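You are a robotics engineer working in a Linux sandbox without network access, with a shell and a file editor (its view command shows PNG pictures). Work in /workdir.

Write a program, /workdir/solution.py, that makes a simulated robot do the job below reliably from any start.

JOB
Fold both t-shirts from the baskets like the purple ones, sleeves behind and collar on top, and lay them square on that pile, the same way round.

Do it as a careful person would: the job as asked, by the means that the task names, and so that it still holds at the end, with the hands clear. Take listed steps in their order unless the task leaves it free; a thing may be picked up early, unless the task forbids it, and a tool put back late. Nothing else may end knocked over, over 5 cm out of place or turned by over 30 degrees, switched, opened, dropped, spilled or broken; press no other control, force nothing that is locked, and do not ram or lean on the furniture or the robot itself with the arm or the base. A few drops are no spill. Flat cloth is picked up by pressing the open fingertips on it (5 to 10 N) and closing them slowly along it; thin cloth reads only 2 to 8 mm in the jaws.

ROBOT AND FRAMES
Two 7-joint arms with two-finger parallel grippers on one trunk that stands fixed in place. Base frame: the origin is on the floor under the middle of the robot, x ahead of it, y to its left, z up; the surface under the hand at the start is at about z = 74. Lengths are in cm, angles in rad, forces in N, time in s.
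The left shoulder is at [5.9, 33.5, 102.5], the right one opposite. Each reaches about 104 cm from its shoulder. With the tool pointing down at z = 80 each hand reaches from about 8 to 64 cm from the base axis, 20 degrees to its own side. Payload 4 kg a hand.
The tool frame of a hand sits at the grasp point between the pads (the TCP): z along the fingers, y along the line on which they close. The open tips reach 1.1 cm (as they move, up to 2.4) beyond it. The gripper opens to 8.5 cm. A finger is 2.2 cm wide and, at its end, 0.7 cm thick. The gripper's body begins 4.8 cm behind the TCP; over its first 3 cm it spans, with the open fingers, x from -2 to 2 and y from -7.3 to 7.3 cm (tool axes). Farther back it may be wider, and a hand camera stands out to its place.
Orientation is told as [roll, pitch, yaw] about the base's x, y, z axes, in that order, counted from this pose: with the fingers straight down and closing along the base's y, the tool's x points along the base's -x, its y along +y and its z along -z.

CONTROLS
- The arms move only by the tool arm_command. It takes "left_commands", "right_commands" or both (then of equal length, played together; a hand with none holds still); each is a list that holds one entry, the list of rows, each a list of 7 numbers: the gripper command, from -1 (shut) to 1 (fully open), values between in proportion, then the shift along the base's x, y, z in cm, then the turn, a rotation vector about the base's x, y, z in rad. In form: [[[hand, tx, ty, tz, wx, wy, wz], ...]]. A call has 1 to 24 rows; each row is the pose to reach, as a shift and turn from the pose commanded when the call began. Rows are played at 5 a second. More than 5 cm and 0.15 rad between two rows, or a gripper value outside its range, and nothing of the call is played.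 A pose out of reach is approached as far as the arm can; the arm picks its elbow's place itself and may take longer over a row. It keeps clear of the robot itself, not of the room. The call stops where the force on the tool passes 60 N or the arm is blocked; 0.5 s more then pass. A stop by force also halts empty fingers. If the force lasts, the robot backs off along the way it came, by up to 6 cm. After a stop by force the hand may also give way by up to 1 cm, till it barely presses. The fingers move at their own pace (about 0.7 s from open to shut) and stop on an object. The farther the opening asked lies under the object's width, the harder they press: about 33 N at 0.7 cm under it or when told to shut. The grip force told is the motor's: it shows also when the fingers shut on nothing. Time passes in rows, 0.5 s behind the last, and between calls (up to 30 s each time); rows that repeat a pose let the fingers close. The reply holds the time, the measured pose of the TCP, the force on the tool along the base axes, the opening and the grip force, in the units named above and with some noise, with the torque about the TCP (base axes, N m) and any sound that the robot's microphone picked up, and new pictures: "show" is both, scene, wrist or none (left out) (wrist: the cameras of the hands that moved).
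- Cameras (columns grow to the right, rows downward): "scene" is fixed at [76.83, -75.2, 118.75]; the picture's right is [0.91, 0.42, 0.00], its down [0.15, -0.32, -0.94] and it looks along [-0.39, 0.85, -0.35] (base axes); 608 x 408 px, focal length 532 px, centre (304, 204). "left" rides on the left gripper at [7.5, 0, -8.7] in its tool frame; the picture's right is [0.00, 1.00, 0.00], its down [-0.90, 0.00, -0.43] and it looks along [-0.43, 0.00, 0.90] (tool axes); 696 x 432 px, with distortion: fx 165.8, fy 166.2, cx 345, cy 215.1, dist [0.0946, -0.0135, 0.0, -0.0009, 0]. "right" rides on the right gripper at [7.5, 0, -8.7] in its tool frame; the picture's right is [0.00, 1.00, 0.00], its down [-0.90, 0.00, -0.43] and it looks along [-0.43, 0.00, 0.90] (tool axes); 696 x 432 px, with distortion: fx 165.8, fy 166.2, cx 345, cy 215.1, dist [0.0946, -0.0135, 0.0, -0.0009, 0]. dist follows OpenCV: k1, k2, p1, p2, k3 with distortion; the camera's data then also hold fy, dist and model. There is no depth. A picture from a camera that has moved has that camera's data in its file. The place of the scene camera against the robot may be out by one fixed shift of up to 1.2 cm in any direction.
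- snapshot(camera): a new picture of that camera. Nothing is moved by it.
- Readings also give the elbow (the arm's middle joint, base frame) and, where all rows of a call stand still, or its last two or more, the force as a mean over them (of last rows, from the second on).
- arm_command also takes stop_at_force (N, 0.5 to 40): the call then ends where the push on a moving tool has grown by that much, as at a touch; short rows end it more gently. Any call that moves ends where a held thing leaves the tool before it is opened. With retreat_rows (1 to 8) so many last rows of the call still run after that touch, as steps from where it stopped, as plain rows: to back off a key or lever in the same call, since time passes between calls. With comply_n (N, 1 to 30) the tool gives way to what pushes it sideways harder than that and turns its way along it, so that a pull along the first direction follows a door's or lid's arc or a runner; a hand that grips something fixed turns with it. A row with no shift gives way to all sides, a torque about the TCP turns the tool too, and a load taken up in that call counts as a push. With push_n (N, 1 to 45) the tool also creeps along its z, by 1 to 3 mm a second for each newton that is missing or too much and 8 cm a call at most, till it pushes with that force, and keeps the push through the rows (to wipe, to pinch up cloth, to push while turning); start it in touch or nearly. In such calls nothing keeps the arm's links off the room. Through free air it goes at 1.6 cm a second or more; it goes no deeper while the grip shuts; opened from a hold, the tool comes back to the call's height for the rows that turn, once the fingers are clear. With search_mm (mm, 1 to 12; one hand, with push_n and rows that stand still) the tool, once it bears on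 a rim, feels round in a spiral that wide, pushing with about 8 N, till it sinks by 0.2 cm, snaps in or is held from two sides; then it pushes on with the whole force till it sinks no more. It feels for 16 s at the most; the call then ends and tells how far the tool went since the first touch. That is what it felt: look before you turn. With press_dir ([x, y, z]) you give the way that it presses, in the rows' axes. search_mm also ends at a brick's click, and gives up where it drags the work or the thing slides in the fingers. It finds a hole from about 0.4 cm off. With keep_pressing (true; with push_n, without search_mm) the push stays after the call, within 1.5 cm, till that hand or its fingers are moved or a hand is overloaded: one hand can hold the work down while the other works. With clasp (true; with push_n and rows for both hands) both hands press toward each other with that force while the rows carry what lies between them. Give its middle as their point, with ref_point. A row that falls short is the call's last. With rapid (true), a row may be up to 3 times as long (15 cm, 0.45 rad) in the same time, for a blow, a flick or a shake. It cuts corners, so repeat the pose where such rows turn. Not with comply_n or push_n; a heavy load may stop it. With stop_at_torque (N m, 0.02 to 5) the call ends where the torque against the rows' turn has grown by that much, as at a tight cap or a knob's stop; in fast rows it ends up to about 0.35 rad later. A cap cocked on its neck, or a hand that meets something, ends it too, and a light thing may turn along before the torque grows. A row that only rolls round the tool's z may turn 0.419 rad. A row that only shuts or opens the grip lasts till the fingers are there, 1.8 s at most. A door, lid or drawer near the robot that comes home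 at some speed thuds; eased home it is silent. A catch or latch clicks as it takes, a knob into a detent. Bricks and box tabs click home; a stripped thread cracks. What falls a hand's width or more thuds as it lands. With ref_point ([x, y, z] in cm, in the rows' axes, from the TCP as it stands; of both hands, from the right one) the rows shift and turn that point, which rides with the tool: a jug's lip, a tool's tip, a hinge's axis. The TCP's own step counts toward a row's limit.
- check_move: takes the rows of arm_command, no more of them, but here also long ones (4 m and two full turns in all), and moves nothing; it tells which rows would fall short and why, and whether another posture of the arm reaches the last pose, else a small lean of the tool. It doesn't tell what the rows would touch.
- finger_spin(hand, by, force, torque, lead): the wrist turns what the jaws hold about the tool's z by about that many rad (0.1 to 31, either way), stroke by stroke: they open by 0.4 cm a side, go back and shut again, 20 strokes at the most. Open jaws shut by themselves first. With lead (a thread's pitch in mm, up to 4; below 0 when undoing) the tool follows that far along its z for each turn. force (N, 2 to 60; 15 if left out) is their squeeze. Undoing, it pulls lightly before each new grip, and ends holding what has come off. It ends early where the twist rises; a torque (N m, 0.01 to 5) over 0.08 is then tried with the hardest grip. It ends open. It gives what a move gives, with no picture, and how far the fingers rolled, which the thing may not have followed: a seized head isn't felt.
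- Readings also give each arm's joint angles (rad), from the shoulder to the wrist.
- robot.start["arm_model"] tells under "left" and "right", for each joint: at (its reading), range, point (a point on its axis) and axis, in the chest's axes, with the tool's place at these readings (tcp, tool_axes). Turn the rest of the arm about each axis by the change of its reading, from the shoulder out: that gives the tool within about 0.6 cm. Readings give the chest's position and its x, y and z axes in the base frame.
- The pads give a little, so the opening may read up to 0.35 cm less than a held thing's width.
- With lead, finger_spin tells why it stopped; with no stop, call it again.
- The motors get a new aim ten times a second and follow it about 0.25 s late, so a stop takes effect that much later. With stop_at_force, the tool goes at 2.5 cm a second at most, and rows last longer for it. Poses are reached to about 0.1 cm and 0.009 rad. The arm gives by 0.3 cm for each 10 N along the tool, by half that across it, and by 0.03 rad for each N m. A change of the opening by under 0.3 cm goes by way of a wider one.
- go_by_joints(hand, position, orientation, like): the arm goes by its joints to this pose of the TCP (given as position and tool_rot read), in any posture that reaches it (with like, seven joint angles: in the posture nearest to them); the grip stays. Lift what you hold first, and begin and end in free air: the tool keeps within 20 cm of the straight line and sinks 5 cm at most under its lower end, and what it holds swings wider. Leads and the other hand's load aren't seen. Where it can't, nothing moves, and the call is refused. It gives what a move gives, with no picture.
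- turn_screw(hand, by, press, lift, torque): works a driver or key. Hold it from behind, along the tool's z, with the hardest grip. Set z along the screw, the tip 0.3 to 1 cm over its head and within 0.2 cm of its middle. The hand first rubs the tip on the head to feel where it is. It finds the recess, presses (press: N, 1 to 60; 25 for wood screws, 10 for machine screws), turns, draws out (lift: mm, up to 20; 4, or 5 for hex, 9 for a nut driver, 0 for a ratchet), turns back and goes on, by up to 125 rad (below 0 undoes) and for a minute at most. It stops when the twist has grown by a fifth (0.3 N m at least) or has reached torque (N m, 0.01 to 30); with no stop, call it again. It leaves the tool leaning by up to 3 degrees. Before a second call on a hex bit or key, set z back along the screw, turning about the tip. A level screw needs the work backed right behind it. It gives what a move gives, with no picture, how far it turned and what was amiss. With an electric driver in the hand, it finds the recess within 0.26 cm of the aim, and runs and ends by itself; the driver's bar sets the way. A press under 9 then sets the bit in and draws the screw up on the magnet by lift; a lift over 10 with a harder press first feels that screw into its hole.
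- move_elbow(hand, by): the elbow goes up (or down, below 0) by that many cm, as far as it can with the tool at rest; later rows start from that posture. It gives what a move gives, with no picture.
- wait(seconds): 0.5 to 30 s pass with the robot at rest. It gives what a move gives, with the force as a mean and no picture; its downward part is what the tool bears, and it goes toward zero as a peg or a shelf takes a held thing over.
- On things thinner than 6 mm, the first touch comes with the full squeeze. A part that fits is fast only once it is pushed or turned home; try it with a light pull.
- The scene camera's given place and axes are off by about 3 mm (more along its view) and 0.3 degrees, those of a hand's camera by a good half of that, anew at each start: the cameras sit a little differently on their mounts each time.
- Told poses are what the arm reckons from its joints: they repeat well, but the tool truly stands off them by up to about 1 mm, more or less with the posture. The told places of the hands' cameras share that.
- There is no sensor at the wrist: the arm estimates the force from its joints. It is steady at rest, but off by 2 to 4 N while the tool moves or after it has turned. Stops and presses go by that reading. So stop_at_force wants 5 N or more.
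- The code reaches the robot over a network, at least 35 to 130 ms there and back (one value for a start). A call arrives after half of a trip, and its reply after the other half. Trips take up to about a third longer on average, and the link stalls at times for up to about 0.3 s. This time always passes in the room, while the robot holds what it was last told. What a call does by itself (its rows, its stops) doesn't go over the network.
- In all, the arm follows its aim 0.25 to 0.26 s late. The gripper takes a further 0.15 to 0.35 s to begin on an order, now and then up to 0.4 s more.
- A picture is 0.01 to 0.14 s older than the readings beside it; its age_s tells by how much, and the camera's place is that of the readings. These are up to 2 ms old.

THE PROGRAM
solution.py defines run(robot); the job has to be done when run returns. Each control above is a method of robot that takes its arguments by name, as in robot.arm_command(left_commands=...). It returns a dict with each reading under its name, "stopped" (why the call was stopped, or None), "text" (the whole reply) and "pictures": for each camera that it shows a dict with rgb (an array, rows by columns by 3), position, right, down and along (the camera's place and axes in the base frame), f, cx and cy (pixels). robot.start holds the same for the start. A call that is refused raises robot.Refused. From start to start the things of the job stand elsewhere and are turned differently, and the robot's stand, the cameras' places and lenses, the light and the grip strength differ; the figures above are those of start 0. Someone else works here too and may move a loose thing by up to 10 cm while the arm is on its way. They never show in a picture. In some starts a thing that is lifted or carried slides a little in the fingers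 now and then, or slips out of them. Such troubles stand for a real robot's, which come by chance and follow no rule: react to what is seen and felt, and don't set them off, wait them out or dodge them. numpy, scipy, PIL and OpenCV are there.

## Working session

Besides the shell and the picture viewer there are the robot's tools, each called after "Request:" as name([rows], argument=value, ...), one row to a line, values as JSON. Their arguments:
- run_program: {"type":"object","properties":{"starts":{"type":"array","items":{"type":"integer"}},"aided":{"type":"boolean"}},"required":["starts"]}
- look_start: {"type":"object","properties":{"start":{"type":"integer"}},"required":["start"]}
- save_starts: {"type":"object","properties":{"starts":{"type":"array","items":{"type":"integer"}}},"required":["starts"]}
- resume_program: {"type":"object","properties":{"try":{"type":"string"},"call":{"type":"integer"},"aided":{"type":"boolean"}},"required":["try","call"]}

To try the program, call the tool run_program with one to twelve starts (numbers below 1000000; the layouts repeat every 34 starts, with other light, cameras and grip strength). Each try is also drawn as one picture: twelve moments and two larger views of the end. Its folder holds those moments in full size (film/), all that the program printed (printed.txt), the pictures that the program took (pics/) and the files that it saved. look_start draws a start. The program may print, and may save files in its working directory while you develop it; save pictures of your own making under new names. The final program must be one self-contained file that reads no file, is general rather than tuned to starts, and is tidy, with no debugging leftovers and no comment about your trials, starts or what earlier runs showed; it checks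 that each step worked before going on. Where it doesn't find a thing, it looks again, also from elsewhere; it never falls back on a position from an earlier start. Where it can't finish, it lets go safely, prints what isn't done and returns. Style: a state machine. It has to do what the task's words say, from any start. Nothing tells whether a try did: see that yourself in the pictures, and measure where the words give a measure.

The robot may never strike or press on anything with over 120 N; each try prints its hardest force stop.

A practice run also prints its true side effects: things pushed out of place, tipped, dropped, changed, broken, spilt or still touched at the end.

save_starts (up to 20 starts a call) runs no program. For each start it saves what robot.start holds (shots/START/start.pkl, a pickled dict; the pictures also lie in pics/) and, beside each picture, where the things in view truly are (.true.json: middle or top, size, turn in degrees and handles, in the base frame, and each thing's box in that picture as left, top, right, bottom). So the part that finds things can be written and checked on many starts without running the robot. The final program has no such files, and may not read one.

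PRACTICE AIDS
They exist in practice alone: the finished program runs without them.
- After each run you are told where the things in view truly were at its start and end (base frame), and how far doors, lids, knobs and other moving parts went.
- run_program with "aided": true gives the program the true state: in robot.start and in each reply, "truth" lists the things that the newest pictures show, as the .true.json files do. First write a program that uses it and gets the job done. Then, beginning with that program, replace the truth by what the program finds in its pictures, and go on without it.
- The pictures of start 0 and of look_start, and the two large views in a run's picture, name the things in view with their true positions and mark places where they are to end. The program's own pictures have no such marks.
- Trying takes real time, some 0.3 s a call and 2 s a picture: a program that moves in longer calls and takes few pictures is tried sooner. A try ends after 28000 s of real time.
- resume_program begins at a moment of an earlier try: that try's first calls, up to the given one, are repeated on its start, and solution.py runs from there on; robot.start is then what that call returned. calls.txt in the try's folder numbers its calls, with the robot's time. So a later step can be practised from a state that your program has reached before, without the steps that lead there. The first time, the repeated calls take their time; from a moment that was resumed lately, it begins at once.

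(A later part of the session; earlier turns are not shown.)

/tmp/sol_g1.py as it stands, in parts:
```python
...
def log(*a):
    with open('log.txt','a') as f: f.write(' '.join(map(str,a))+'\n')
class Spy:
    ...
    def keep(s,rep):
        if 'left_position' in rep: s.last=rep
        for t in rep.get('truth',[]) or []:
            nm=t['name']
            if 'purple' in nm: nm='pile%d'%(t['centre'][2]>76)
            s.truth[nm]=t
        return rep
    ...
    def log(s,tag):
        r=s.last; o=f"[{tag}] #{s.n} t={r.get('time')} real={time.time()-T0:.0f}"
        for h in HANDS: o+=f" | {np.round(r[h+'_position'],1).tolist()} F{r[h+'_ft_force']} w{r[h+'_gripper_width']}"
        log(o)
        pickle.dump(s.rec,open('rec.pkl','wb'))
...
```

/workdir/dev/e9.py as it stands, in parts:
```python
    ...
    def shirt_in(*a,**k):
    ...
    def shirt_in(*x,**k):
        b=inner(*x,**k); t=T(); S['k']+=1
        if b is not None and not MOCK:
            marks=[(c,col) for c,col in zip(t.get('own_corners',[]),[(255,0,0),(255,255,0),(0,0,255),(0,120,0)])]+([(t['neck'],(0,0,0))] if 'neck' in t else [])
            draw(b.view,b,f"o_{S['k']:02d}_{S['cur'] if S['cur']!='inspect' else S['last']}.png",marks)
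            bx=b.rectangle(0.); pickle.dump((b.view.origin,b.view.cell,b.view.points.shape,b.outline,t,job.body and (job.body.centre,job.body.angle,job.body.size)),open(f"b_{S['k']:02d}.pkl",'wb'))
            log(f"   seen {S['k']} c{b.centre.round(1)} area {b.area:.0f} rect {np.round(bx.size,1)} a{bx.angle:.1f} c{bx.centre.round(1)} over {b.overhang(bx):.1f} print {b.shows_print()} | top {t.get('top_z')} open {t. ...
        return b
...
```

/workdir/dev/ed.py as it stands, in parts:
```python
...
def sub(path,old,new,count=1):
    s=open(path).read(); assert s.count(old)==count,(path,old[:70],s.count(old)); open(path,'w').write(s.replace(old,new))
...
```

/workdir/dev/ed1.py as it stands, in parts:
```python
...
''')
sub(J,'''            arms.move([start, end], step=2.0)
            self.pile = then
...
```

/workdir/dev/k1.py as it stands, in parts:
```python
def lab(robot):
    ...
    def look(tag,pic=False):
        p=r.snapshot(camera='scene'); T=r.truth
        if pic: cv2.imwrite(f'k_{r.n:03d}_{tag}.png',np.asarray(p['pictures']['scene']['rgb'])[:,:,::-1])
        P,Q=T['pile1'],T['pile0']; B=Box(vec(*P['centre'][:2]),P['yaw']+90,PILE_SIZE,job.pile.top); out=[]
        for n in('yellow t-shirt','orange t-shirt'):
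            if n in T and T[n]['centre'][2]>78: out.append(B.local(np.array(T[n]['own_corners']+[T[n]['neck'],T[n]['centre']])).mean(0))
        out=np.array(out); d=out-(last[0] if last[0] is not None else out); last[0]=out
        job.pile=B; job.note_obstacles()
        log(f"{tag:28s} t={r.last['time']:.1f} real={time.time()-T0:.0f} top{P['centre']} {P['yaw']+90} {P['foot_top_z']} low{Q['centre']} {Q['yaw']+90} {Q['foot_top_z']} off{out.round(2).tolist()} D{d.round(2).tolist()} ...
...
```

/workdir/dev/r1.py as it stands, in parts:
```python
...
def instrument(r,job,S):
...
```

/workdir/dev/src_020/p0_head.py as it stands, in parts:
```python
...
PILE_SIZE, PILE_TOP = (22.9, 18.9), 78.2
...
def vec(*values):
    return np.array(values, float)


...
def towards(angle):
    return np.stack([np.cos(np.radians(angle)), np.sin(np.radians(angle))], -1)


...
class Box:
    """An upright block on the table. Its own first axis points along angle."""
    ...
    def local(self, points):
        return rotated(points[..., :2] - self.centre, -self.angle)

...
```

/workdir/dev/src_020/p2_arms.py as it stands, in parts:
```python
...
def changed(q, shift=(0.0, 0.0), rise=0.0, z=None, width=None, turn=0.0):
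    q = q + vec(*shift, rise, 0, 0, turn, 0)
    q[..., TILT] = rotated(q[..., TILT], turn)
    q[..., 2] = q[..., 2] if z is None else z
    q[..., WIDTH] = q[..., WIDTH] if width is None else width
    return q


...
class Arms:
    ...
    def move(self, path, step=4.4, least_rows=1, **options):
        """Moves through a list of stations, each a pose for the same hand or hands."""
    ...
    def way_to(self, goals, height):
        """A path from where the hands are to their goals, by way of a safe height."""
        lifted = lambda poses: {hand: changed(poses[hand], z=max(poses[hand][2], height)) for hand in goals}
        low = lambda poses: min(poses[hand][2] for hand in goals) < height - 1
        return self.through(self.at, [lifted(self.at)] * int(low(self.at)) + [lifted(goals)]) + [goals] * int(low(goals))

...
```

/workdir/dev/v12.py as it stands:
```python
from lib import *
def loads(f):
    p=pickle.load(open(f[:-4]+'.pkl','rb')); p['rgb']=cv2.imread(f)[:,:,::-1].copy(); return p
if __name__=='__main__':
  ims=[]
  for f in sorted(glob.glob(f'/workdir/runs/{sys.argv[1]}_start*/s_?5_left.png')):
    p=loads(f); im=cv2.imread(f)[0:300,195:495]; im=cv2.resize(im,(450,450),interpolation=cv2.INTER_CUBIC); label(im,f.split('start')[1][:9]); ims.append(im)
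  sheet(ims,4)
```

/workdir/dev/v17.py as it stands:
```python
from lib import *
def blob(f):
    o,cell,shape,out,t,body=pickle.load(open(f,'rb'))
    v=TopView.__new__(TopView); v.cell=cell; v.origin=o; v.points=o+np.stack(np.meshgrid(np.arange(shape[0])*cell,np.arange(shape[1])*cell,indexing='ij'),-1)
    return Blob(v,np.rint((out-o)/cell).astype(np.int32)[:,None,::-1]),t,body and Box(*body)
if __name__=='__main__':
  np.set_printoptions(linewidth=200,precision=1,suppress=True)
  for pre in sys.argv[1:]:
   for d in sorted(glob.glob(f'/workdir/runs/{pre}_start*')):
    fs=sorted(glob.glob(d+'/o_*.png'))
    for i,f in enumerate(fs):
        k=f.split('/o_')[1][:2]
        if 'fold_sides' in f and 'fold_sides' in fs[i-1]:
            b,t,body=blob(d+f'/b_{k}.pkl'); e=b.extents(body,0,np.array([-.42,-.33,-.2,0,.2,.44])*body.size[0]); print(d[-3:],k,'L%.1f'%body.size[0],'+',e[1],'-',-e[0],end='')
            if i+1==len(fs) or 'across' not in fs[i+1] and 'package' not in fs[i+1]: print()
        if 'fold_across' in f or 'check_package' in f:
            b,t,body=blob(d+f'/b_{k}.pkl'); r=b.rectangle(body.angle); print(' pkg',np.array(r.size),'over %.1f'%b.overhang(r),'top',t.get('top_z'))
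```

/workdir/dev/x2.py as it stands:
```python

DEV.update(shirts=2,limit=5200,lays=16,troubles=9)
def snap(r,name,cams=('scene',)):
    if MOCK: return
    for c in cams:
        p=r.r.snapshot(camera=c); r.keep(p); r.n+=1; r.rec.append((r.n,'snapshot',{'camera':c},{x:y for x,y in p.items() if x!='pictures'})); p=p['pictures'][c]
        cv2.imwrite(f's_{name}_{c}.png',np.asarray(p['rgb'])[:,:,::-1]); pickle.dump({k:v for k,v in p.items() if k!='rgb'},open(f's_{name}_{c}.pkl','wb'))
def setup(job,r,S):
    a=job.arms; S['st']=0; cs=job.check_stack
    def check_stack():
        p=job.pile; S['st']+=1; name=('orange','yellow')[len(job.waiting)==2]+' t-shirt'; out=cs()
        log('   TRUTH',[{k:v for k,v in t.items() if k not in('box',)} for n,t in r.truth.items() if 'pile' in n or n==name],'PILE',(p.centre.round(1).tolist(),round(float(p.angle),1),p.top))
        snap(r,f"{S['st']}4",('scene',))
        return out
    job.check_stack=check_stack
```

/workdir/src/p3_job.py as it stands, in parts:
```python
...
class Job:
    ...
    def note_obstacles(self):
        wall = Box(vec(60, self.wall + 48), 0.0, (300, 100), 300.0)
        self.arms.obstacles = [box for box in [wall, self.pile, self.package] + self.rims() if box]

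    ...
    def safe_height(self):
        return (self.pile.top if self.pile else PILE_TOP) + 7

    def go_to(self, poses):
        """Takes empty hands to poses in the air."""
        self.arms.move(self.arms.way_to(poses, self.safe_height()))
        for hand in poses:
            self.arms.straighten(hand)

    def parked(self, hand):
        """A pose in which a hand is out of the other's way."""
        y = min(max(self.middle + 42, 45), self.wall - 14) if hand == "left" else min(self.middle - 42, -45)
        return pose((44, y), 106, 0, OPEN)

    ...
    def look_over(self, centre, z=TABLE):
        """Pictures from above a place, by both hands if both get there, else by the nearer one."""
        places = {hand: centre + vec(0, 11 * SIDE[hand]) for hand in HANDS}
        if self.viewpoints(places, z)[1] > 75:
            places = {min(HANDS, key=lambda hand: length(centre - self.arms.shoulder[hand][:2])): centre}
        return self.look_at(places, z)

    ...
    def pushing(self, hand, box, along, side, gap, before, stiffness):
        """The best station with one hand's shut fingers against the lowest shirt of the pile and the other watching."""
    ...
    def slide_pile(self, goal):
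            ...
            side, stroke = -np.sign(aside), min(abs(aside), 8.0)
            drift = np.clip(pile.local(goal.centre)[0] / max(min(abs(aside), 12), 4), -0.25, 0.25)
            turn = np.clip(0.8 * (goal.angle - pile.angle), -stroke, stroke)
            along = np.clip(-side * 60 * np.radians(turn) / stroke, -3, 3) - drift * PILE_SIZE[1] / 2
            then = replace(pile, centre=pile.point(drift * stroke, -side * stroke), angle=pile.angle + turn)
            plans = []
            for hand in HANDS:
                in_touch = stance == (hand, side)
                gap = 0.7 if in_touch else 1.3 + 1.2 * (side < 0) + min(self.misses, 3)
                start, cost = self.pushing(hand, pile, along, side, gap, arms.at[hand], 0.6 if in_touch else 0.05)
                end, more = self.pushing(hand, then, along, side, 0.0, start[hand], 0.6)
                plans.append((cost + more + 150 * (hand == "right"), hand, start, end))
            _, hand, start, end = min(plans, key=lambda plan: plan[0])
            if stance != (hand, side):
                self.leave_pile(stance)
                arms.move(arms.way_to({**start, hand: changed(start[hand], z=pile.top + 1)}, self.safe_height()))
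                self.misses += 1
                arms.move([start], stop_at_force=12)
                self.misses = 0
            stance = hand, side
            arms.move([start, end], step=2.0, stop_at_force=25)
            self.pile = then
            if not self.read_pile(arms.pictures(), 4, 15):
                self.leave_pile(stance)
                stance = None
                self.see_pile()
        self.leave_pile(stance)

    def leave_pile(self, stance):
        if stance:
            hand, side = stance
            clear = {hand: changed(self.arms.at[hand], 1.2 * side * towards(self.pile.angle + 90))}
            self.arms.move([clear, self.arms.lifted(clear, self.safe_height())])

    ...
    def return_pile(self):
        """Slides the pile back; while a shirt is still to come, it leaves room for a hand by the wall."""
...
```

```bash
cd /workdir/dev; cat v21.py; python3 v21.py 021 2>&1 | cut -c1-220; python3 v21.py 020 2>&1 | cut -c1-220;  python3 v21.py 021 >/dev/null
```

```text
from v17 import *
from v12 import loads
np.set_printoptions(linewidth=200,precision=1,suppress=True); ims=[]
for d in sorted(glob.glob(f'/workdir/runs/{sys.argv[1]}_start*')):
    lines=open(d+'/log.txt').read().split('\n'); n=0
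    for i,l in enumerate(lines):
        if l.startswith('   TRUTH'):
            n+=1; T=eval(l[9:l.index(' PILE')]); c,a,top=eval(l[l.index(' PILE')+6:]); sh=[t for t in T if 'purple' not in t['name']][0]; P=sorted([t for t in T if 'purple' in t['name']],key=lambda t:-t['centre'][2])
            B=Box(np.array(P[0]['centre'][:2]),P[0]['yaw']+90,PILE_SIZE); co=B.local(np.array(sh['corners'])); co=co[np.argsort(heading(co))]
            o=''
            if lines[i-1].startswith('   seen'):
                k=int(lines[i-1].split()[1]); b=blob(d+'/b_%02d.pkl'%k)[0]; r=b.rectangle(B.angle); L=B.local(b.outline); o='seen x %.1f %.1f y %.1f %.1f over %.1f a %.0f'%(L[:,0].min(),L[:,0].max(),L[:,1].min(),L[:,1].max(),b.overhang(r),r.angle-B.angle)
                im=cv2.resize(cv2.imread(glob.glob(d+'/o_%02d*'%k)[0]),(230,230),interpolation=cv2.INTER_CUBIC); label(im,d[-3:]+sh['name'][:2]); 
                f=sorted(glob.glob(d+'/s_*4_scene.png'))[n-1]; p=loads(f); rr=vec(*B.centre,79)-p['position']; z=rr@p['along']; u=p['cx']+p['f']*(rr@p['right'])/z; v=p['cy']+p['f']*(rr@p['down'])/z; R=int(p['f']*18/z)
                ims.append(np.hstack([im,cv2.resize(cv2.getRectSubPix(cv2.imread(f),(2*R,2*R),(float(u),float(v))),(230,230),interpolation=cv2.INTER_CUBIC)]))
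            print(d[-3:],sh['name'][:2],'est-top',B.local(np.array(c)),'%.0f'%(a-B.angle),'bot',B.local(np.array(P[-1]['centre'])),'c',co.ravel(),'hem',B.local(np.array(sh['own_corners'][:2])).ravel(),'neck',B.local(np.array(sh['neck'])),sh['neck'][2],'top',sh['top_z'],o)
sheet(ims,4)
545 ye est-top [-0.5  0.2] -1 bot [1.2 0.7] c [-11.6  -8.8  10.4 -10.3  10.3   6.7 -13.1   8. ] hem [ 1.2  6.5  7.  -4.7] neck [10.7 -2.3] 78.4 top 82.1 seen x -13.7 11.5 y -10.4 10.6 over 1.5 a -4
547 ye est-top [0.2 0.4] -2 bot [1.  0.4] c [-11.4  -8.5  10.9  -9.5  10.9   9.3 -10.9   9.5] hem [ 6.2  4.7  5.4 -2.3] neck [11.7 -0.7] 78.2 top 81.4 seen x -12.2 11.9 y -9.9 10.2 over 0.4 a -3
547 or est-top [-0.5  0.6] -3 bot [1.1 0. ] c [-12.7  -7.    9.1 -10.8  11.1   8.2 -11.1   9.5] hem [ 6.9  5.5  5.6 -3.9] neck [10.5 -0.4] 79.7 top 83.9 seen x -12.7 10.8 y -9.6 10.0 over 1.2 a -6
549 ye est-top [-0.6  0.5] -1 bot [1.  0.4] c [-11.6  -8.2   9.   -8.3   8.9   9.1 -11.3   8.6] hem [ 7.2  6.2  6.7 -3. ] neck [ 9.2 -0.5] 78.3 top 82.2 seen x -12.7 10.3 y -8.8 11.2 over 1.0 a 1
550 ye est-top [-0.3  0.2] 0 bot [1.3 0.5] c [-12.5  -8.1   8.8 -10.7   9.9   9.5 -11.2   8.6] hem [ 7.5  7.6  5.3 -7.7] neck [10.7 -1.1] 78.3 top 82.1 seen x -12.6 11.1 y -11.5 11.0 over 0.7 a -2
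552 ye est-top [0.  0.4] -2 bot [1.1 0.1] c [-11.8  -8.1   9.4 -10.1   8.7   9.8 -11.    9.5] hem [ 6.9  4.2  7.5 -5.4] neck [ 9.6 -2.2] 78.3 top 82.4 seen x -12.0 11.4 y -10.2 10.7 over 1.2 a -2
552 or est-top [0.  1.4] -4 bot [1.1 0.9] c [-11.8  -6.2   8.8 -10.4  10.5   8.6 -10.1  10.3] hem [ 7.1  6.6  7.  -6. ] neck [10.4 -3. ] 79.2 top 83.8 seen x -12.4 9.3 y -8.8 11.0 over 0.7 a -5
553 ye est-top [-0.   0.7] -0 bot [1.3 0.6] c [-11.8  -7.4   9.9  -9.7  10.2  10.8 -10.4   9.6] hem [ 6.9  5.5  4.4 -4.9] neck [11.2 -0.2] 78.3 top 81.8 seen x -12.8 11.6 y -9.7 11.5 over 0.9 a -1
553 or est-top [-0.4  1.2] 2 bot [1.3 0.6] c [-10.7  -7.1  10.5  -7.4   9.2  11.  -12.2   8.2] hem [ 6.5  7.4  6.8 -1.1] neck [9.5 2.3] 78.5 top 83.9 seen x -12.5 9.7 y -7.9 11.4 over 0.7 a 4
555 ye est-top [0.2 0.3] 0 bot [1.  0.4] c [-10.8  -8.4  10.2  -9.6  10.2   9.4 -10.8   8.8] hem [ 7.5  5.1  7.6 -4.3] neck [10.9  0.4] 78.3 top 81.6 seen x -12.3 11.6 y -9.7 10.2 over 0.7 a -0
555 or est-top [0.2 0.5] -2 bot [1.  0.4] c [-11.7  -8.2  10.7  -9.2   9.6  10.8  -9.9  10. ] hem [ 6.8  7.4  5.2 -8. ] neck [12.2 -1.5] 78.6 top 84.9 seen x -12.1 11.3 y -11.0 11.5 over 1.0 a -1
559 ye est-top [0.  0.3] 0 bot [1.3 0.4] c [-11.2  -8.5   9.4 -10.1  10.1   7.2 -11.    8. ] hem [ 7.4  3.7  8.2 -3.2] neck [ 9.7 -1.4] 78.3 top 82.0 seen x -12.0 11.4 y -10.3 9.8 over 1.1 a -2
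559 or est-top [0.3 0.3] -2 bot [1.2 0.1] c [-11.2  -7.2  10.1 -10.3  11.3   7.3 -10.5   8. ] hem [ 7.7  3.   7.  -2.6] neck [ 9.3 -0.7] 78.4 top 84.1 seen x -11.5 10.5 y -9.7 9.8 over 0.8 a -3
561 ye est-top [0.1 0.1] -0 bot [1.3 0.4] c [-11.7  -8.   11.2  -9.3  10.5   9.7 -11.4   8.5] hem [ 5.8  4.9  6.  -5.6] neck [11.7 -1.2] 78.2 top 81.8 seen x -12.5 11.9 y -9.8 10.2 over 0.5 a 0
561 or est-top [0.1 1.2] -4 bot [1.  0.7] c [-12.8  -6.8  10.9  -8.3  10.9  10.1 -10.8  10.7] hem [ 5.8  7.1  3.2 -4.6] neck [11.4 -0.4] 78.5 top 84.0 seen x -13.4 10.5 y -8.6 11.4 over 0.8 a -3
565 ye est-top [-0.3  0.2] -2 bot [1.3 0.4] c [-12.2  -7.6  10.3  -9.6  10.    9.3 -10.6   9.5] hem [ 6.3  4.3  5.5 -2.8] neck [11.  -1.7] 78.3 top 81.8 seen x -12.6 11.8 y -10.0 9.9 over 0.9 a -3
565 or est-top [-0.5  0.7] -4 bot [1.2 0.5] c [-12.7  -6.5   9.4  -9.9  11.    7.8 -11.9   9.1] hem [ 4.9  5.   4.9 -2.5] neck [10.9 -1.6] 79.1 top 83.8 seen x -12.9 11.1 y -9.2 10.6 over 1.5 a -5
570 ye est-top [-0.2  0.3] 0 bot [1.4 0.5] c [-12.5  -7.6  10.  -10.6   9.3  10.2 -11.4   8.2] hem [ 6.7  5.   6.  -4.2] neck [11.1 -1.6] 78.3 top 82.2 seen x -13.1 11.6 y -10.7 10.6 over 1.3 a -1
570 or est-top [-0.7  0.4] -3 bot [1.  0.1] c [-12.4  -7.6  10.3  -8.5  10.7   7.9 -11.    8.9] hem [ 7.2  5.4  5.  -5.3] neck [10.6 -0.7] 79.4 top 84.6 seen x -13.2 10.3 y -9.2 10.9 over 1.6 a -2
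574 ye est-top [-0.6  0.6] -1 bot [1.  0.2] c [-11.9  -7.4  10.   -8.9  10.2   7.8 -10.6   8.8] hem [ 7.1  3.4  7.3 -3.9] neck [10.1 -1. ] 78.3 top 82.1 seen x -12.5 11.4 y -9.5 9.8 over 0.9 a -3
574 or est-top [-0.1  0.4] -5 bot [1.1 0.7] c [-11.2  -7.1   9.4 -10.1  11.3   7.3  -9.8   8.6] hem [ 9.3  3.3  7.2 -4.6] neck [ 9.7 -1.2] 78.6 top 84.5 seen x -11.9 11.1 y -9.8 9.8 over 0.7 a -5
510 ye est-top [-0.4  0.2] 2 bot [1.2 0.5] c [-11.5  -9.3  11.   -8.9   9.9   8.8 -12.4   8.5] hem [ 0.9  9.9  5.  -6.7] neck [11.2 -1. ] 78.3 top 82.7 seen x -13.2 11.4 y -9.9 10.2 over 1.0 a 3
510 or est-top [-0.9  0.3] 2 bot [1.1 0.2] c [-12.5  -8.2  12.5  -7.7   9.3   7.9 -12.5   8.1] hem [ 0.6  5.5  3.2 -6.6] neck [12.  -2.8] 78.3 top 85.6 seen x -13.5 11.2 y -10.6 11.0 over 1.6 a -4
512 ye est-top [-0.1  0. ] 2 bot [1.3 0.5] c [-11.2  -8.9  10.8  -9.    9.   10.8 -12.4   7.7] hem [ 6.3  5.6  5.8 -3.2] neck [10.9  1. ] 78.3 top 82.0 seen x -12.4 12.3 y -9.5 10.8 over 1.0 a 3
512 or est-top [0.2 0.8] -2 bot [1.2 0.3] c [-11.7  -6.9   9.9  -8.9  10.9   9.4 -10.7   9.4] hem [ 7.2  4.3  5.2 -6.6] neck [10.7  0.8] 78.6 top 84.4 seen x -12.0 10.5 y -9.4 10.4 over 0.6 a -3
514 ye est-top [0.1 0.3] 0 bot [1.  0.4] c [-11.2  -7.9  11.3  -8.   10.   10.2 -10.8   8.8] hem [ 6.7 10.5  6.5 -3.6] neck [11.4  0.8] 78.3 top 81.7 seen x -12.2 12.5 y -9.1 11.3 over 0.6 a 3
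514 or est-top [0.1 0.7] -1 bot [1.1 0.5] c [-10.5  -8.3  10.7  -8.7   9.3  10.9 -11.1   9.3] hem [ 7.4  7.3  8.6 -3.1] neck [10. -2.] 78.9 top 84.3 seen x -11.8 10.6 y -9.4 11.3 over 0.9 a 1
516 ye est-top [ 0.2 -0. ] 1 bot [1.  0.1] c [-12.5  -8.4  11.3 -10.2  11.8   9.3 -11.6   8.7] hem [  3.    8.1   3.3 -10.1] neck [12.  -1.4] 76.8 top 82.3 seen x -12.5 12.4 y -10.9 9.7 over 0.7 a 2
517 ye est-top [-0.2  0.4] 2 bot [1.4 0.6] c [-11.   -8.4   9.4 -10.8  11.4   8.1 -11.2   8.7] hem [ 6.4  6.1  6.9 -4.4] neck [11.4 -0.7] 78.2 top 82.1 seen x -11.9 12.3 y -11.0 10.8 over 1.3 a -5
517 or est-top [0.2 0.8] -7 bot [1.3 0.5] c [-11.3  -6.7   9.9  -9.8  11.9   6.7  -9.9   9.5] hem [ 7.8  4.2  7.1 -5.4] neck [10.9 -1.6] 78.6 top 84.8 seen x -11.9 11.5 y -9.7 10.8 over 1.2 a -6
519 ye est-top [0.2 0.4] 0 bot [1.3 0.5] c [-10.7  -9.   10.6  -8.3  10.5   9.4 -11.1   8.8] hem [ 6.9  5.6  7.1 -3.9] neck [11.   0.4] 78.3 top 81.6 seen x -11.9 11.4 y -9.4 11.4 over 0.7 a 2
519 or est-top [0.  0.7] -2 bot [1.3 0.5] c [-10.7  -7.4  10.2 -10.   10.1   8.3 -10.8   9.4] hem [ 6.1  7.5  7.4 -6.3] neck [10.3 -0.3] 78.7 top 84.4 seen x -11.8 10.3 y -10.2 10.8 over 1.5 a -5
522 ye est-top [0.1 0.4] -2 bot [1.3 0.5] c [-10.   -7.2  11.   -9.3  10.8   9.7 -11.    9.1] hem [ 6.7  7.2  7.6 -4.2] neck [11.8  0.7] 77.9 top 82.0 seen x -11.5 12.1 y -9.3 11.2 over 1.0 a -2
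522 or est-top [0.3 0.8] -2 bot [1.2 0.2] c [-10.3  -7.6  11.6  -9.3  10.7   9.4 -10.7   9.7] hem [ 6.1  5.8  7.3 -2.8] neck [11.4 -1.4] 78.4 top 84.7 seen x -11.1 10.4 y -9.3 10.9 over 1.5 a -4
526 ye est-top [-0.2  0.2] -0 bot [1.3 0.7] c [-10.6  -8.5  11.2  -8.9   9.4  10.7 -11.3   8.2] hem [ 5.2  3.9  5.9 -5. ] neck [11.2 -1.3] 78.3 top 82.0 seen x -12.4 11.6 y -9.9 11.0 over 1.0 a 1
526 or est-top [-0.1  0.5] -1 bot [1.2 0.5] c [-11.9  -7.5   9.  -10.   10.9   8.3 -10.3   8.8] hem [ 6.6  4.2  6.3 -4.3] neck [10.6 -2.4] 78.7 top 84.5 seen x -12.3 10.4 y -9.8 9.7 over 0.8 a -3
528 ye est-top [ 0.1 -0.1] 0 bot [1.2 0.4] c [-11.1  -9.8  10.1  -9.2  10.2   8.5 -11.5   9.2] hem [ 5.9  3.7  7.9 -9. ] neck [10.8 -0.4] 78.3 top 81.6 seen x -12.1 11.4 y -11.1 10.1 over 0.6 a -2
528 or est-top [-0.5  0.8] -1 bot [0.7 1. ] c [-13.1  -6.8  11.   -8.1  11.    8.7 -11.   10.1] hem [ 5.4  6.5  2.8 -8.2] neck [10.6 -0.1] 78.6 top 84.6 seen x -13.1 9.9 y -9.5 10.8 over 0.7 a -1
533 ye est-top [0.  0.7] 0 bot [1.  0.4] c [-11.3  -7.7   8.4  -9.8   9.8   8.9 -10.7   9.1] hem [ 8.2  5.3  8.4 -5.6] neck [ 9.6 -0.1] 78.3 top 81.6 seen x -12.1 11.1 y -9.6 10.6 over 1.0 a -1
533 or est-top [-0.1  0.9] -2 bot [1.  0.4] c [-12.2  -7.4   9.5  -8.1  10.2   8.5 -11.2   9.7] hem [ 7.1  5.1  7.2 -3.3] neck [ 9.9 -1.2] 79.3 top 83.7 seen x -12.3 10.4 y -8.8 10.6 over 0.7 a -4
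537 ye est-top [-0.1  0.2] 1 bot [1.2 0.5] c [-11.4  -8.5  10.5  -9.1   9.6  10.6 -11.4   8.3] hem [ 6.8  7.1  5.8 -4.8] neck [11.3  0.6] 78.3 top 81.6 seen x -12.4 11.5 y -9.5 11.2 over 0.4 a 2
537 or est-top [-0.4  0.9] -3 bot [0.9 0.5] c [-13.2  -6.8   9.7  -9.3  10.8   7.4 -11.5  10. ] hem [ 5.9  6.5  3.8 -4.3] neck [10.2 -0.4] 78.7 top 84.0 seen x -13.3 9.4 y -9.4 10.7 over 1.0 a -4
540 ye est-top [-0.7  0.3] -1 bot [1.  0.1] c [-12.8  -7.7   9.8  -7.9  10.5   7.5 -11.5   8.2] hem [ 6.2  5.   4.9 -4.2] neck [10.4 -0.2] 78.3 top 82.0 seen x -13.6 11.1 y -9.0 10.0 over 0.8 a 1
```

View /workdir/view/a.jpg

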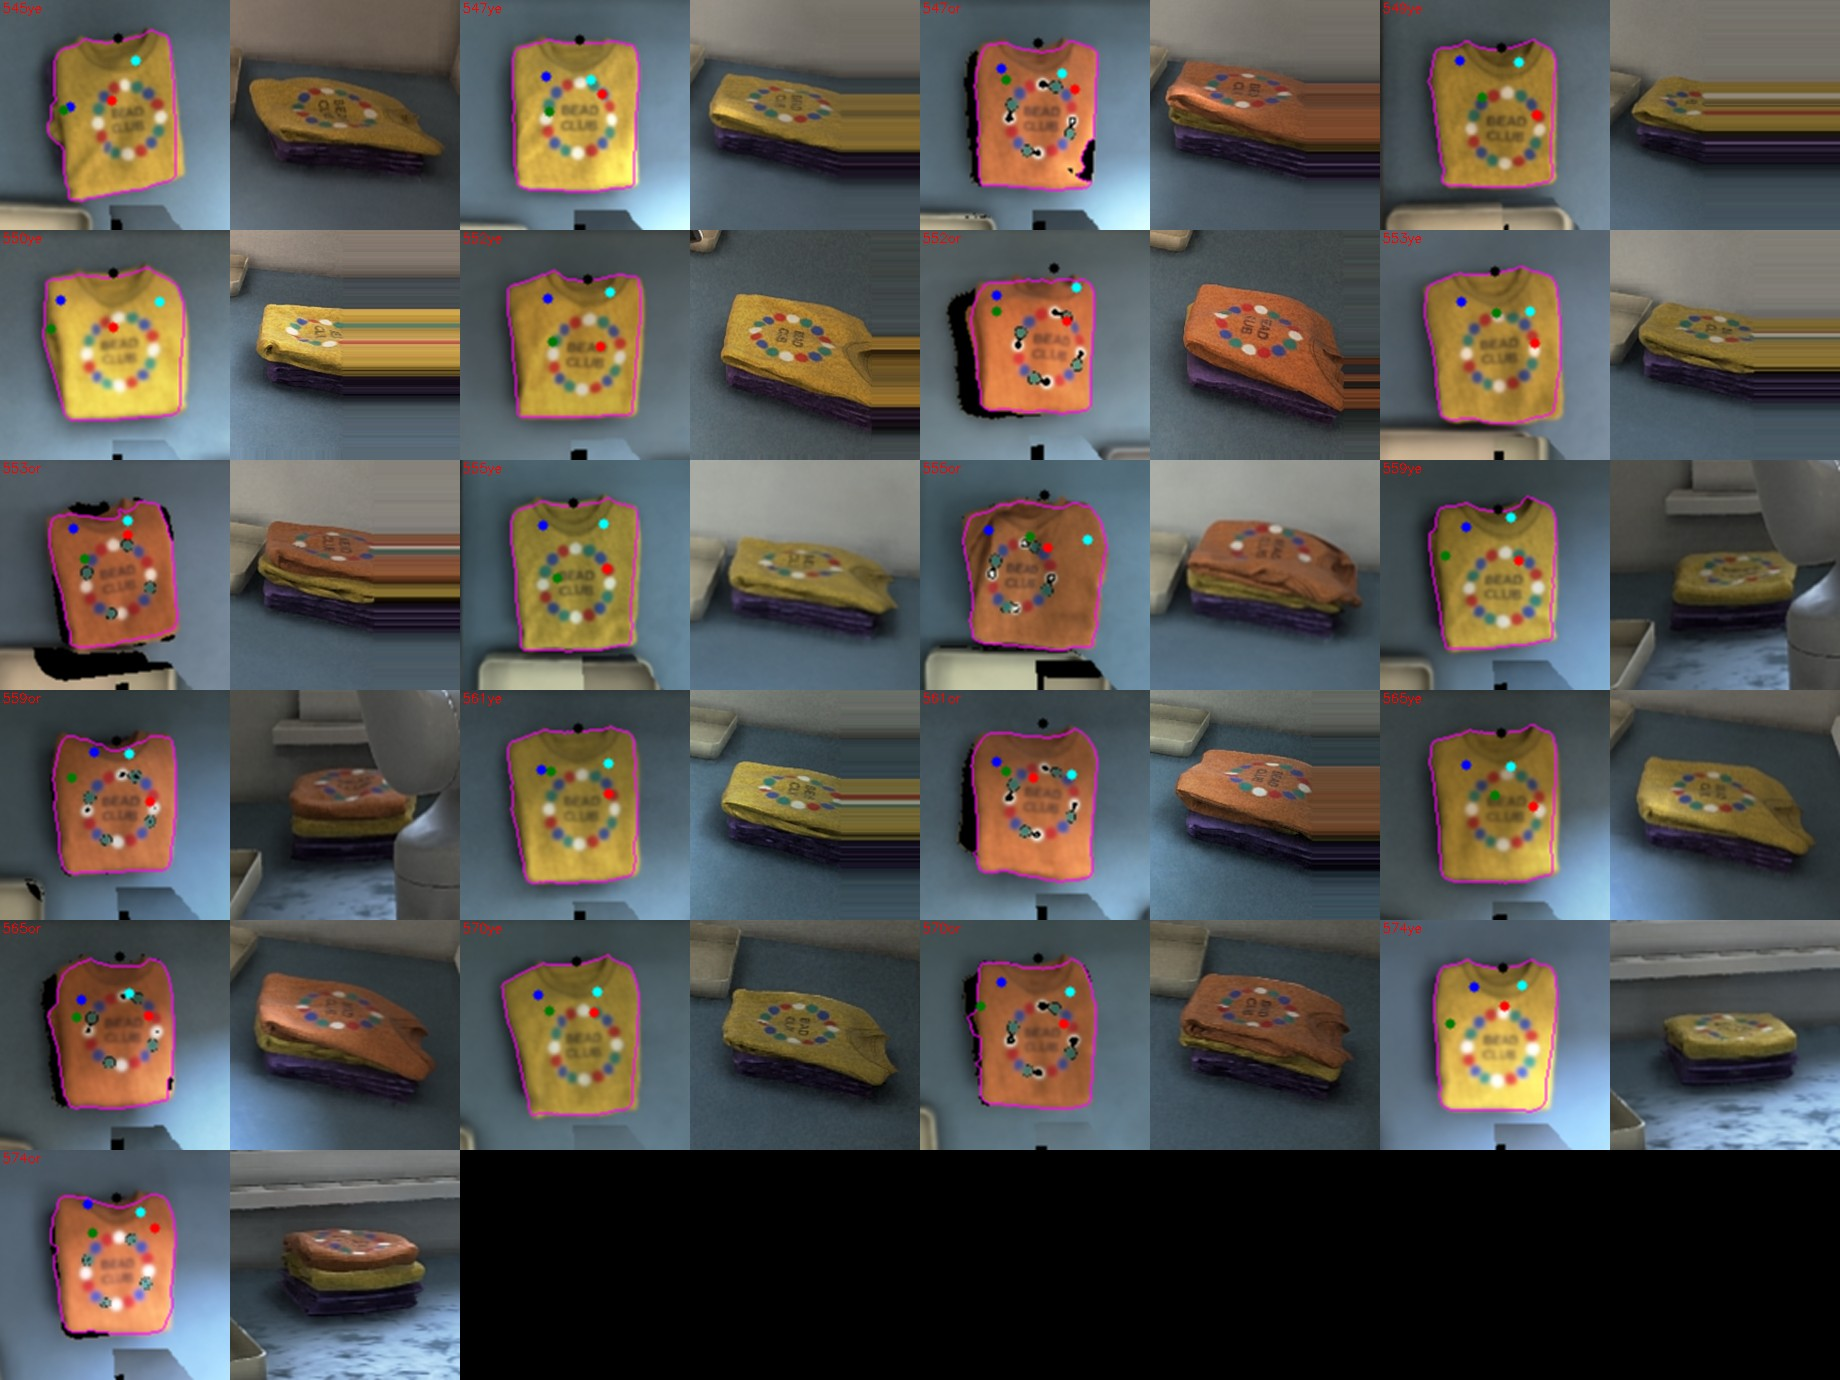

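```bash
cd /workdir/dev; cp -r ../src src_021; cat ed.py; python3 - <<'E'
from ed import *
sub(J,"arms.move([start, end], step=2.0, stop_at_force=25)","arms.move([start, end], step=2.0)")
sub(J,"gap = 0.7 if in_touch else 1.3 + 1.2 * (side < 0) + min(self.misses, 3)","gap = 0.7 if in_touch else 1.8 + 0.7 * (side < 0) + min(self.misses, 3)")
E
cat > k4.py <<'E'

def run(robot):
    r,job,a,look,at=lab(robot); H='left'
    look('begin'); rp=job.read_pile
    def rp2(*x):
        ok=rp(*x); keep=job.pile; look(f'read {ok} est {keep.centre.round(1)} {keep.angle:.0f}'); job.pile=keep; job.note_obstacles(); return ok
    job.read_pile=rp2
    mv=a.move
    def mv2(path,step=4.4,**k):
        if step==2.0: log('    push',{h:q.round(1).tolist() for h,q in path[-1].items()})
        mv(path,step,**k)
    a.move=mv2
    try:
        job.pile_home=Box(vec(89.5,65.5),3.0,PILE_SIZE,PILE_TOP); job.waiting=['right']
        job.return_pile(); a.move=mv
        look('home',True); job.go_to({'right':job.parked('right')})
        st=job.pushing(H,job.pile,0.0,1,3.0,a.at[H],0.0)[0][H]; q=changed(st,rise=4.3); log('   pose',q.round(1).tolist())
        a.move(a.way_to({H:q},job.safe_height())); look('beside',True)
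        for d in (2.5,1,1,1):
            a.move([{H:changed(a.at[H],-d*towards(job.pile.angle+90))}],step=1.0); look(f'nudge {job.pile.local(a.at[H]).round(1)}',True); log('      ',r.truth['yellow t-shirt'])
        a.move([{H:q}]); job.leave_pile((H,1)); look('left',True)
        job.package=Box(vec(55,25),0.,PILE_SIZE,78.5); S={'cur':'x','k':0}; instrument(r,job,S)
        job.waiting=['left','right']; job.shirt_in(job.look_over(job.pile.centre,70),job.pile.centre,70,79.2)
    except Exception: log(traceback.format_exc()[-900:])
    r.log('end')
E
bash mk.sh e9.py x2.py model.py r1.py k1.py k4.py
```

```text
A='/workdir/src/p2_arms.py'; J='/workdir/src/p3_job.py'; V='/workdir/src/p1_vision.py'; H='/workdir/src/p0_head.py'
def sub(path,old,new,count=1):
    s=open(path).read(); assert s.count(old)==count,(path,old[:70],s.count(old)); open(path,'w').write(s.replace(old,new))
def between(path,a,b,new):
    s=open(path).read(); i=s.index(a); j=s.index(b,i) if b else len(s); open(path,'w').write(s[:i]+new+s[j:])
```

Request:
resume_program(try="021_start552", call=132, aided=true)

```text
start 552: the program ran to its end; ended at 431 s after 98 calls; force stops 0; side effects: none; picture: runs/026_start552/film.png
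truly, at the start (base frame, cm): yellow t-shirt middle [59.6, 65.6, 77.0], its own corners (two of the hem, then the upper outer ends) [[57.8, 66.4, 74.5], [61.2, 60.6, 74.5], [63.4, 56.9, 74.9], [53.1, 73.0, 74.5]], the middle of its top edge [59.6, 54.1, 74.5], 24% lying open; orange t-shirt middle [72.2, -6.8, 77.0], its own corners (two of the hem, then the upper outer ends) [[74.0, -7.6, 74.5], [70.8, -1.7, 74.5], [68.8, 2.0, 74.9], [78.6, -14.3, 74.5]], the middle of its top edge [72.6, 4.7, 74.5], 24% lying open; cream basket middle [60.3, 64.0, 76.0], turned -90.0 degrees; grey basket middle [71.6, -5.2, 76.0], turned -92.0 degrees
truly, at the end (base frame, cm): yellow t-shirt middle [87.9, 62.3, 79.6], its own corners (two of the hem, then the upper outer ends) [[95.7, 67.3, 79.1], [97.6, 58.2, 79.1], [88.8, 58.9, 79.5], [89.2, 65.5, 80.6]], the middle of its top edge [99.3, 61.4, 78.3], 29% lying open; orange t-shirt middle [60.0, -13.6, 77.0], its own corners (two of the hem, then the upper outer ends) [[61.7, -14.3, 74.5], [58.2, -8.5, 74.5], [56.1, -4.9, 74.9], [66.6, -20.8, 74.5]], the middle of its top edge [59.8, -2.1, 74.5], 24% lying open; cream basket middle [60.3, 64.0, 76.0], turned -90.0 degrees; folded purple t-shirt middle [89.5, 61.7, 77.1], turned -82.0 degrees; folded purple t-shirt middle [90.6, 62.3, 75.0], turned -85.0 degrees
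truly, parts that move: pink kit box inner wall turns from 90 (shut) to 0 (open) degrees: 0 at the start, 0 to 0 on the way, 0 at the end; pink kit box wall top turns from 90 (shut) to 0 (open) degrees: -0 at the start, -0 to -0 on the way, -0 at the end; pink kit box front wall turns from 90 (shut) to 0 (open) degrees: -0 at the start, -0 to -0 on the way, -0 at the end; pink kit box left front ear turns from 90 (shut) to 0 (open) degrees: -0 at the start, -0 to -0 on the way, -0 at the end; pink kit box right front ear turns from 90 (shut) to 0 (open) degrees: -0 at the start, -0 to -0 on the way, -0 at the end; pink kit box left side turns from 90 (shut) to 0 (open) degrees: -0 at the start, -0 to -0 on the way, -0 at the end; pink kit box right side turns from 90 (shut) to 0 (open) degrees: -0 at the start, -0 to -0 on the way, -0 at the end
```

```bash
cd /workdir/runs/026_start552; sed -e 's/\[76.1, 78.2\]//; s/\[73.8, 76.2\]//' log.txt | cut -c1-290; ls
```

```text
start keys ['left_position', 'pictures', 'arm_model']
begin                        t=291.0 real=2 top[91.1, 16.1, 77.1] 3.0  low[92.2, 16.3, 75.0] 0.0  off[[3.65, -0.46]] D[[0.0, 0.0]] F[3.1, 0.8, -0.1]
read True est [91.1 16.5] 0  t=296.7 real=16 top[91.1, 16.1, 77.1] 3.0  low[92.2, 16.3, 75.0] 0.0  off[[3.65, -0.46]] D[[0.0, 0.0]] F[1.8, 1.5, -1.9]
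    push {'left': [92.0, 14.0, 75.3, 47.0, 26.0, -72.6, 0.0], 'right': [64.0, -25.5, 104.0, 23.1, 44.3, 62.5, 8.5]}
read False est [90.  24.5] 2 t=307.0 real=69 top[90.3, 24.0, 77.1] 6.0  low[91.5, 24.4, 75.0] 3.0  off[[3.6, -0.16]] D[[-0.04, 0.3]] F[0.9, 0.2, 0.0]
read True est [90.4 24.4] 1  t=314.6 real=91 top[90.3, 24.0, 77.1] 6.0  low[91.5, 24.4, 75.0] 3.0  off[[3.6, -0.16]] D[[0.0, 0.0]] F[-3.0, 0.0, -2.1]
    push {'left': [90.9, 21.9, 75.3, 43.8, 26.1, -72.3, 0.0], 'right': [64.2, -17.6, 104.0, 23.1, 44.3, 62.5, 8.5]}
read False est [90.2 32.4] 3 t=325.6 real=142 top[90.1, 32.0, 77.1] 7.0  low[91.4, 32.4, 75.0] 4.0  off[[3.64, 0.07]] D[[0.03, 0.23]] F[1.1, -1.5, 0.0]
read True est [90.3 32.3] 3  t=333.0 real=159 top[90.1, 32.0, 77.1] 7.0  low[91.4, 32.4, 75.0] 4.0  off[[3.64, 0.07]] D[[0.0, 0.0]] F[0.6, 0.5, -0.4]
    push {'left': [90.3, 29.7, 75.3, 40.7, 26.2, -72.0, 0.0], 'right': [64.4, -9.7, 104.0, 23.1, 44.3, 62.5, 8.5]}
read False est [90.4 40.3] 3 t=343.8 real=210 top[90.2, 39.9, 77.1] 6.0  low[91.5, 40.1, 75.0] 3.0  off[[3.65, 0.14]] D[[0.01, 0.06]] F[0.2, -0.8, 0.0]
read True est [90.3 40.2] 2  t=351.4 real=230 top[90.2, 39.9, 77.1] 6.0  low[91.5, 40.1, 75.0] 3.0  off[[3.65, 0.14]] D[[0.0, 0.0]] F[-0.9, 1.5, -1.6]
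    push {'left': [90.8, 37.7, 75.2, 37.8, 25.8, -72.3, 0.0], 'right': [64.0, -1.8, 104.0, 23.1, 44.3, 62.5, 8.5]}
read False est [90.  48.2] 3 t=362.1 real=277 top[90.0, 47.8, 77.1] 6.0  low[91.2, 48.1, 75.0] 3.0  off[[3.63, 0.24]] D[[-0.02, 0.1]] F[0.5, -2.4, 1.8]
read True est [90.1 48.3] 2  t=367.8 real=294 top[90.0, 47.8, 77.1] 6.0  low[91.2, 48.1, 75.0] 3.0  off[[3.63, 0.24]] D[[0.0, 0.0]] F[-1.3, 2.2, -0.4]
    push {'left': [90.5, 45.8, 75.2, 34.8, 25.7, -72.3, 0.0], 'right': [63.7, 6.3, 104.0, 23.1, 44.3, 62.5, 8.5]}
read False est [89.7 56.3] 3 t=378.6 real=334 top[89.8, 55.9, 77.1] 7.0  low[90.9, 56.4, 75.0] 4.0  off[[3.59, 0.35]] D[[-0.04, 0.11]] F[1.6, -0.5, 0.7]
read True est [89.8 56.7] 2  t=388.2 real=353 top[89.8, 55.9, 77.1] 7.0  low[90.9, 56.4, 75.0] 4.0  off[[3.59, 0.35]] D[[0.0, 0.0]] F[-0.6, 2.0, -0.8]
    push {'left': [90.5, 51.7, 75.2, 34.8, 25.7, -72.3, 0.0], 'right': [63.5, 12.2, 104.0, 23.1, 44.3, 62.5, 8.5]}
read False est [89.5 62.2] 3 t=399.6 real=392 top[89.5, 61.7, 77.1] 8.0  low[90.6, 62.3, 75.0] 5.0  off[[3.58, 0.34]] D[[-0.0, -0.01]] F[1.6, -1.0, 1.9]
read True est [89.6 62.3] 4  t=405.1 real=407 top[89.5, 61.7, 77.1] 8.0  low[90.6, 62.3, 75.0] 5.0  off[[3.58, 0.34]] D[[0.0, 0.0]] F[-0.5, 1.1, 1.0]
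read True est [89.5 62.4] 3  t=407.3 real=415 top[89.5, 61.7, 77.1] 8.0  low[90.6, 62.3, 75.0] 5.0  off[[3.58, 0.34]] D[[0.0, 0.0]] F[-0.5, 1.2, 1.4]
home                         t=407.3 real=415 top[89.5, 61.7, 77.1] 8.0  low[90.6, 62.3, 75.0] 5.0  off[[3.58, 0.34]] D[[0.0, 0.0]] F[-0.5, 1.2, 1.4]
   pose [87.6, 75.1, 79.6, 48.8, -2.2, 23.0, 0.0]
beside                       t=416.9 real=434 top[89.5, 61.7, 77.1] 8.0  low[90.6, 62.3, 75.0] 5.0  off[[3.58, 0.34]] D[[0.0, 0.0]] F[-0.5, 0.6, 0.5]
nudge [ 0.1 11.1]            t=419.1 real=455 top[89.5, 61.7, 77.1] 8.0  low[90.6, 62.3, 75.0] 5.0  off[[3.6, 0.34]] D[[0.02, -0.0]] F[-0.5, -0.7, 0.7]
       {'name': 'yellow t-shirt', 'centre': [87.9, 62.6, 79.6], 'corners': [[77.1, 70.5, 80.1], [78.8, 52.8, 79.9], [99.9, 53.7, 79.3], [96.7, 73.3, 79.7]], 'top_z': 82.3, 'own_corners': [[95.6, 67.6, 79.6], [97.6, 58.2, 79.0], [88.8, 58.9, 79.5], [89.0, 66.3, 80.5]], 'lies_open': 0.29, 'n
nudge [ 0.  10.1]            t=420.2 real=471 top[89.5, 61.7, 77.1] 8.0  low[90.6, 62.3, 75.0] 5.0  off[[3.6, 0.25]] D[[0.0, -0.08]] F[-1.3, 0.8, 1.4]
       {'name': 'yellow t-shirt', 'centre': [87.9, 62.5, 79.6], 'corners': [[77.2, 70.5, 80.3], [78.8, 52.8, 79.9], [99.9, 53.7, 79.3], [96.5, 73.2, 79.9]], 'top_z': 82.6, 'own_corners': [[95.6, 67.5, 79.5], [97.6, 58.2, 79.0], [88.8, 58.9, 79.5], [89.1, 66.1, 80.5]], 'lies_open': 0.29, 'n
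nudge [0.1 9.1]              t=421.3 real=487 top[89.5, 61.7, 77.1] 8.0  low[90.6, 62.3, 75.0] 5.0  off[[3.62, 0.15]] D[[0.02, -0.1]] F[-0.6, 0.4, -0.2]
       {'name': 'yellow t-shirt', 'centre': [87.9, 62.4, 79.6], 'corners': [[77.4, 70.5, 79.5], [78.8, 52.8, 79.8], [99.9, 53.6, 79.3], [96.3, 73.1, 80.1]], 'top_z': 82.9, 'own_corners': [[95.6, 67.4, 79.3], [97.6, 58.2, 79.0], [88.8, 58.9, 79.5], [89.2, 65.7, 80.5]], 'lies_open': 0.29, 'n
nudge [0.1 8.1]              t=422.4 real=503 top[89.5, 61.7, 77.1] 8.0  low[90.6, 62.3, 75.0] 5.0  off[[3.68, -0.01]] D[[0.06, -0.16]] F[-1.4, 1.0, -0.5]
       {'name': 'yellow t-shirt', 'centre': [88.0, 62.2, 79.6], 'corners': [[77.8, 70.5, 80.0], [78.8, 52.8, 79.8], [99.9, 53.6, 79.3], [96.1, 72.7, 80.3]], 'top_z': 83.2, 'own_corners': [[95.8, 67.3, 79.1], [97.6, 58.2, 79.0], [88.8, 58.9, 79.5], [89.3, 65.2, 80.6]], 'lies_open': 0.28, 'n
left                         t=424.8 real=523 top[89.5, 61.7, 77.1] 8.0  low[90.6, 62.3, 75.0] 5.0  off[[3.63, 0.06]] D[[-0.06, 0.08]] F[-0.6, 0.9, -2.9]
   seen 1 c[88.7 62.6] area 432 rect [22.1 19.5] a5.9 c[88.5 62.6] over 1.0 print True | top 82.7 open 0.29 neck [99.3, 61.4, 78.3] own [[95.7, 67.3, 79.1], [97.6, 58.2, 79.1], [88.8, 58.9, 79.5], [89.2, 65.5, 80.6]]
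[end] #98 t=430.4 real=534 | [72.8, 66.0, 106.3] F[-0.7, 0.2, 1.0] w8.48 | [64.3, 26.6, 106.8] F[2.1, 2.0, 1.4] w8.51
b_01.pkl
calls.txt
film
film.png
k_081_home.png
k_084_beside.png
k_086_nudge [ 0.1 11.1].png
k_088_nudge [ 0.  10.1].png
k_090_nudge [0.1 9.1].png
k_092_nudge [0.1 8.1].png
k_095_left.png
log.txt
o_01_x.png
pics
printed.txt
rec.pkl
solution.py
```

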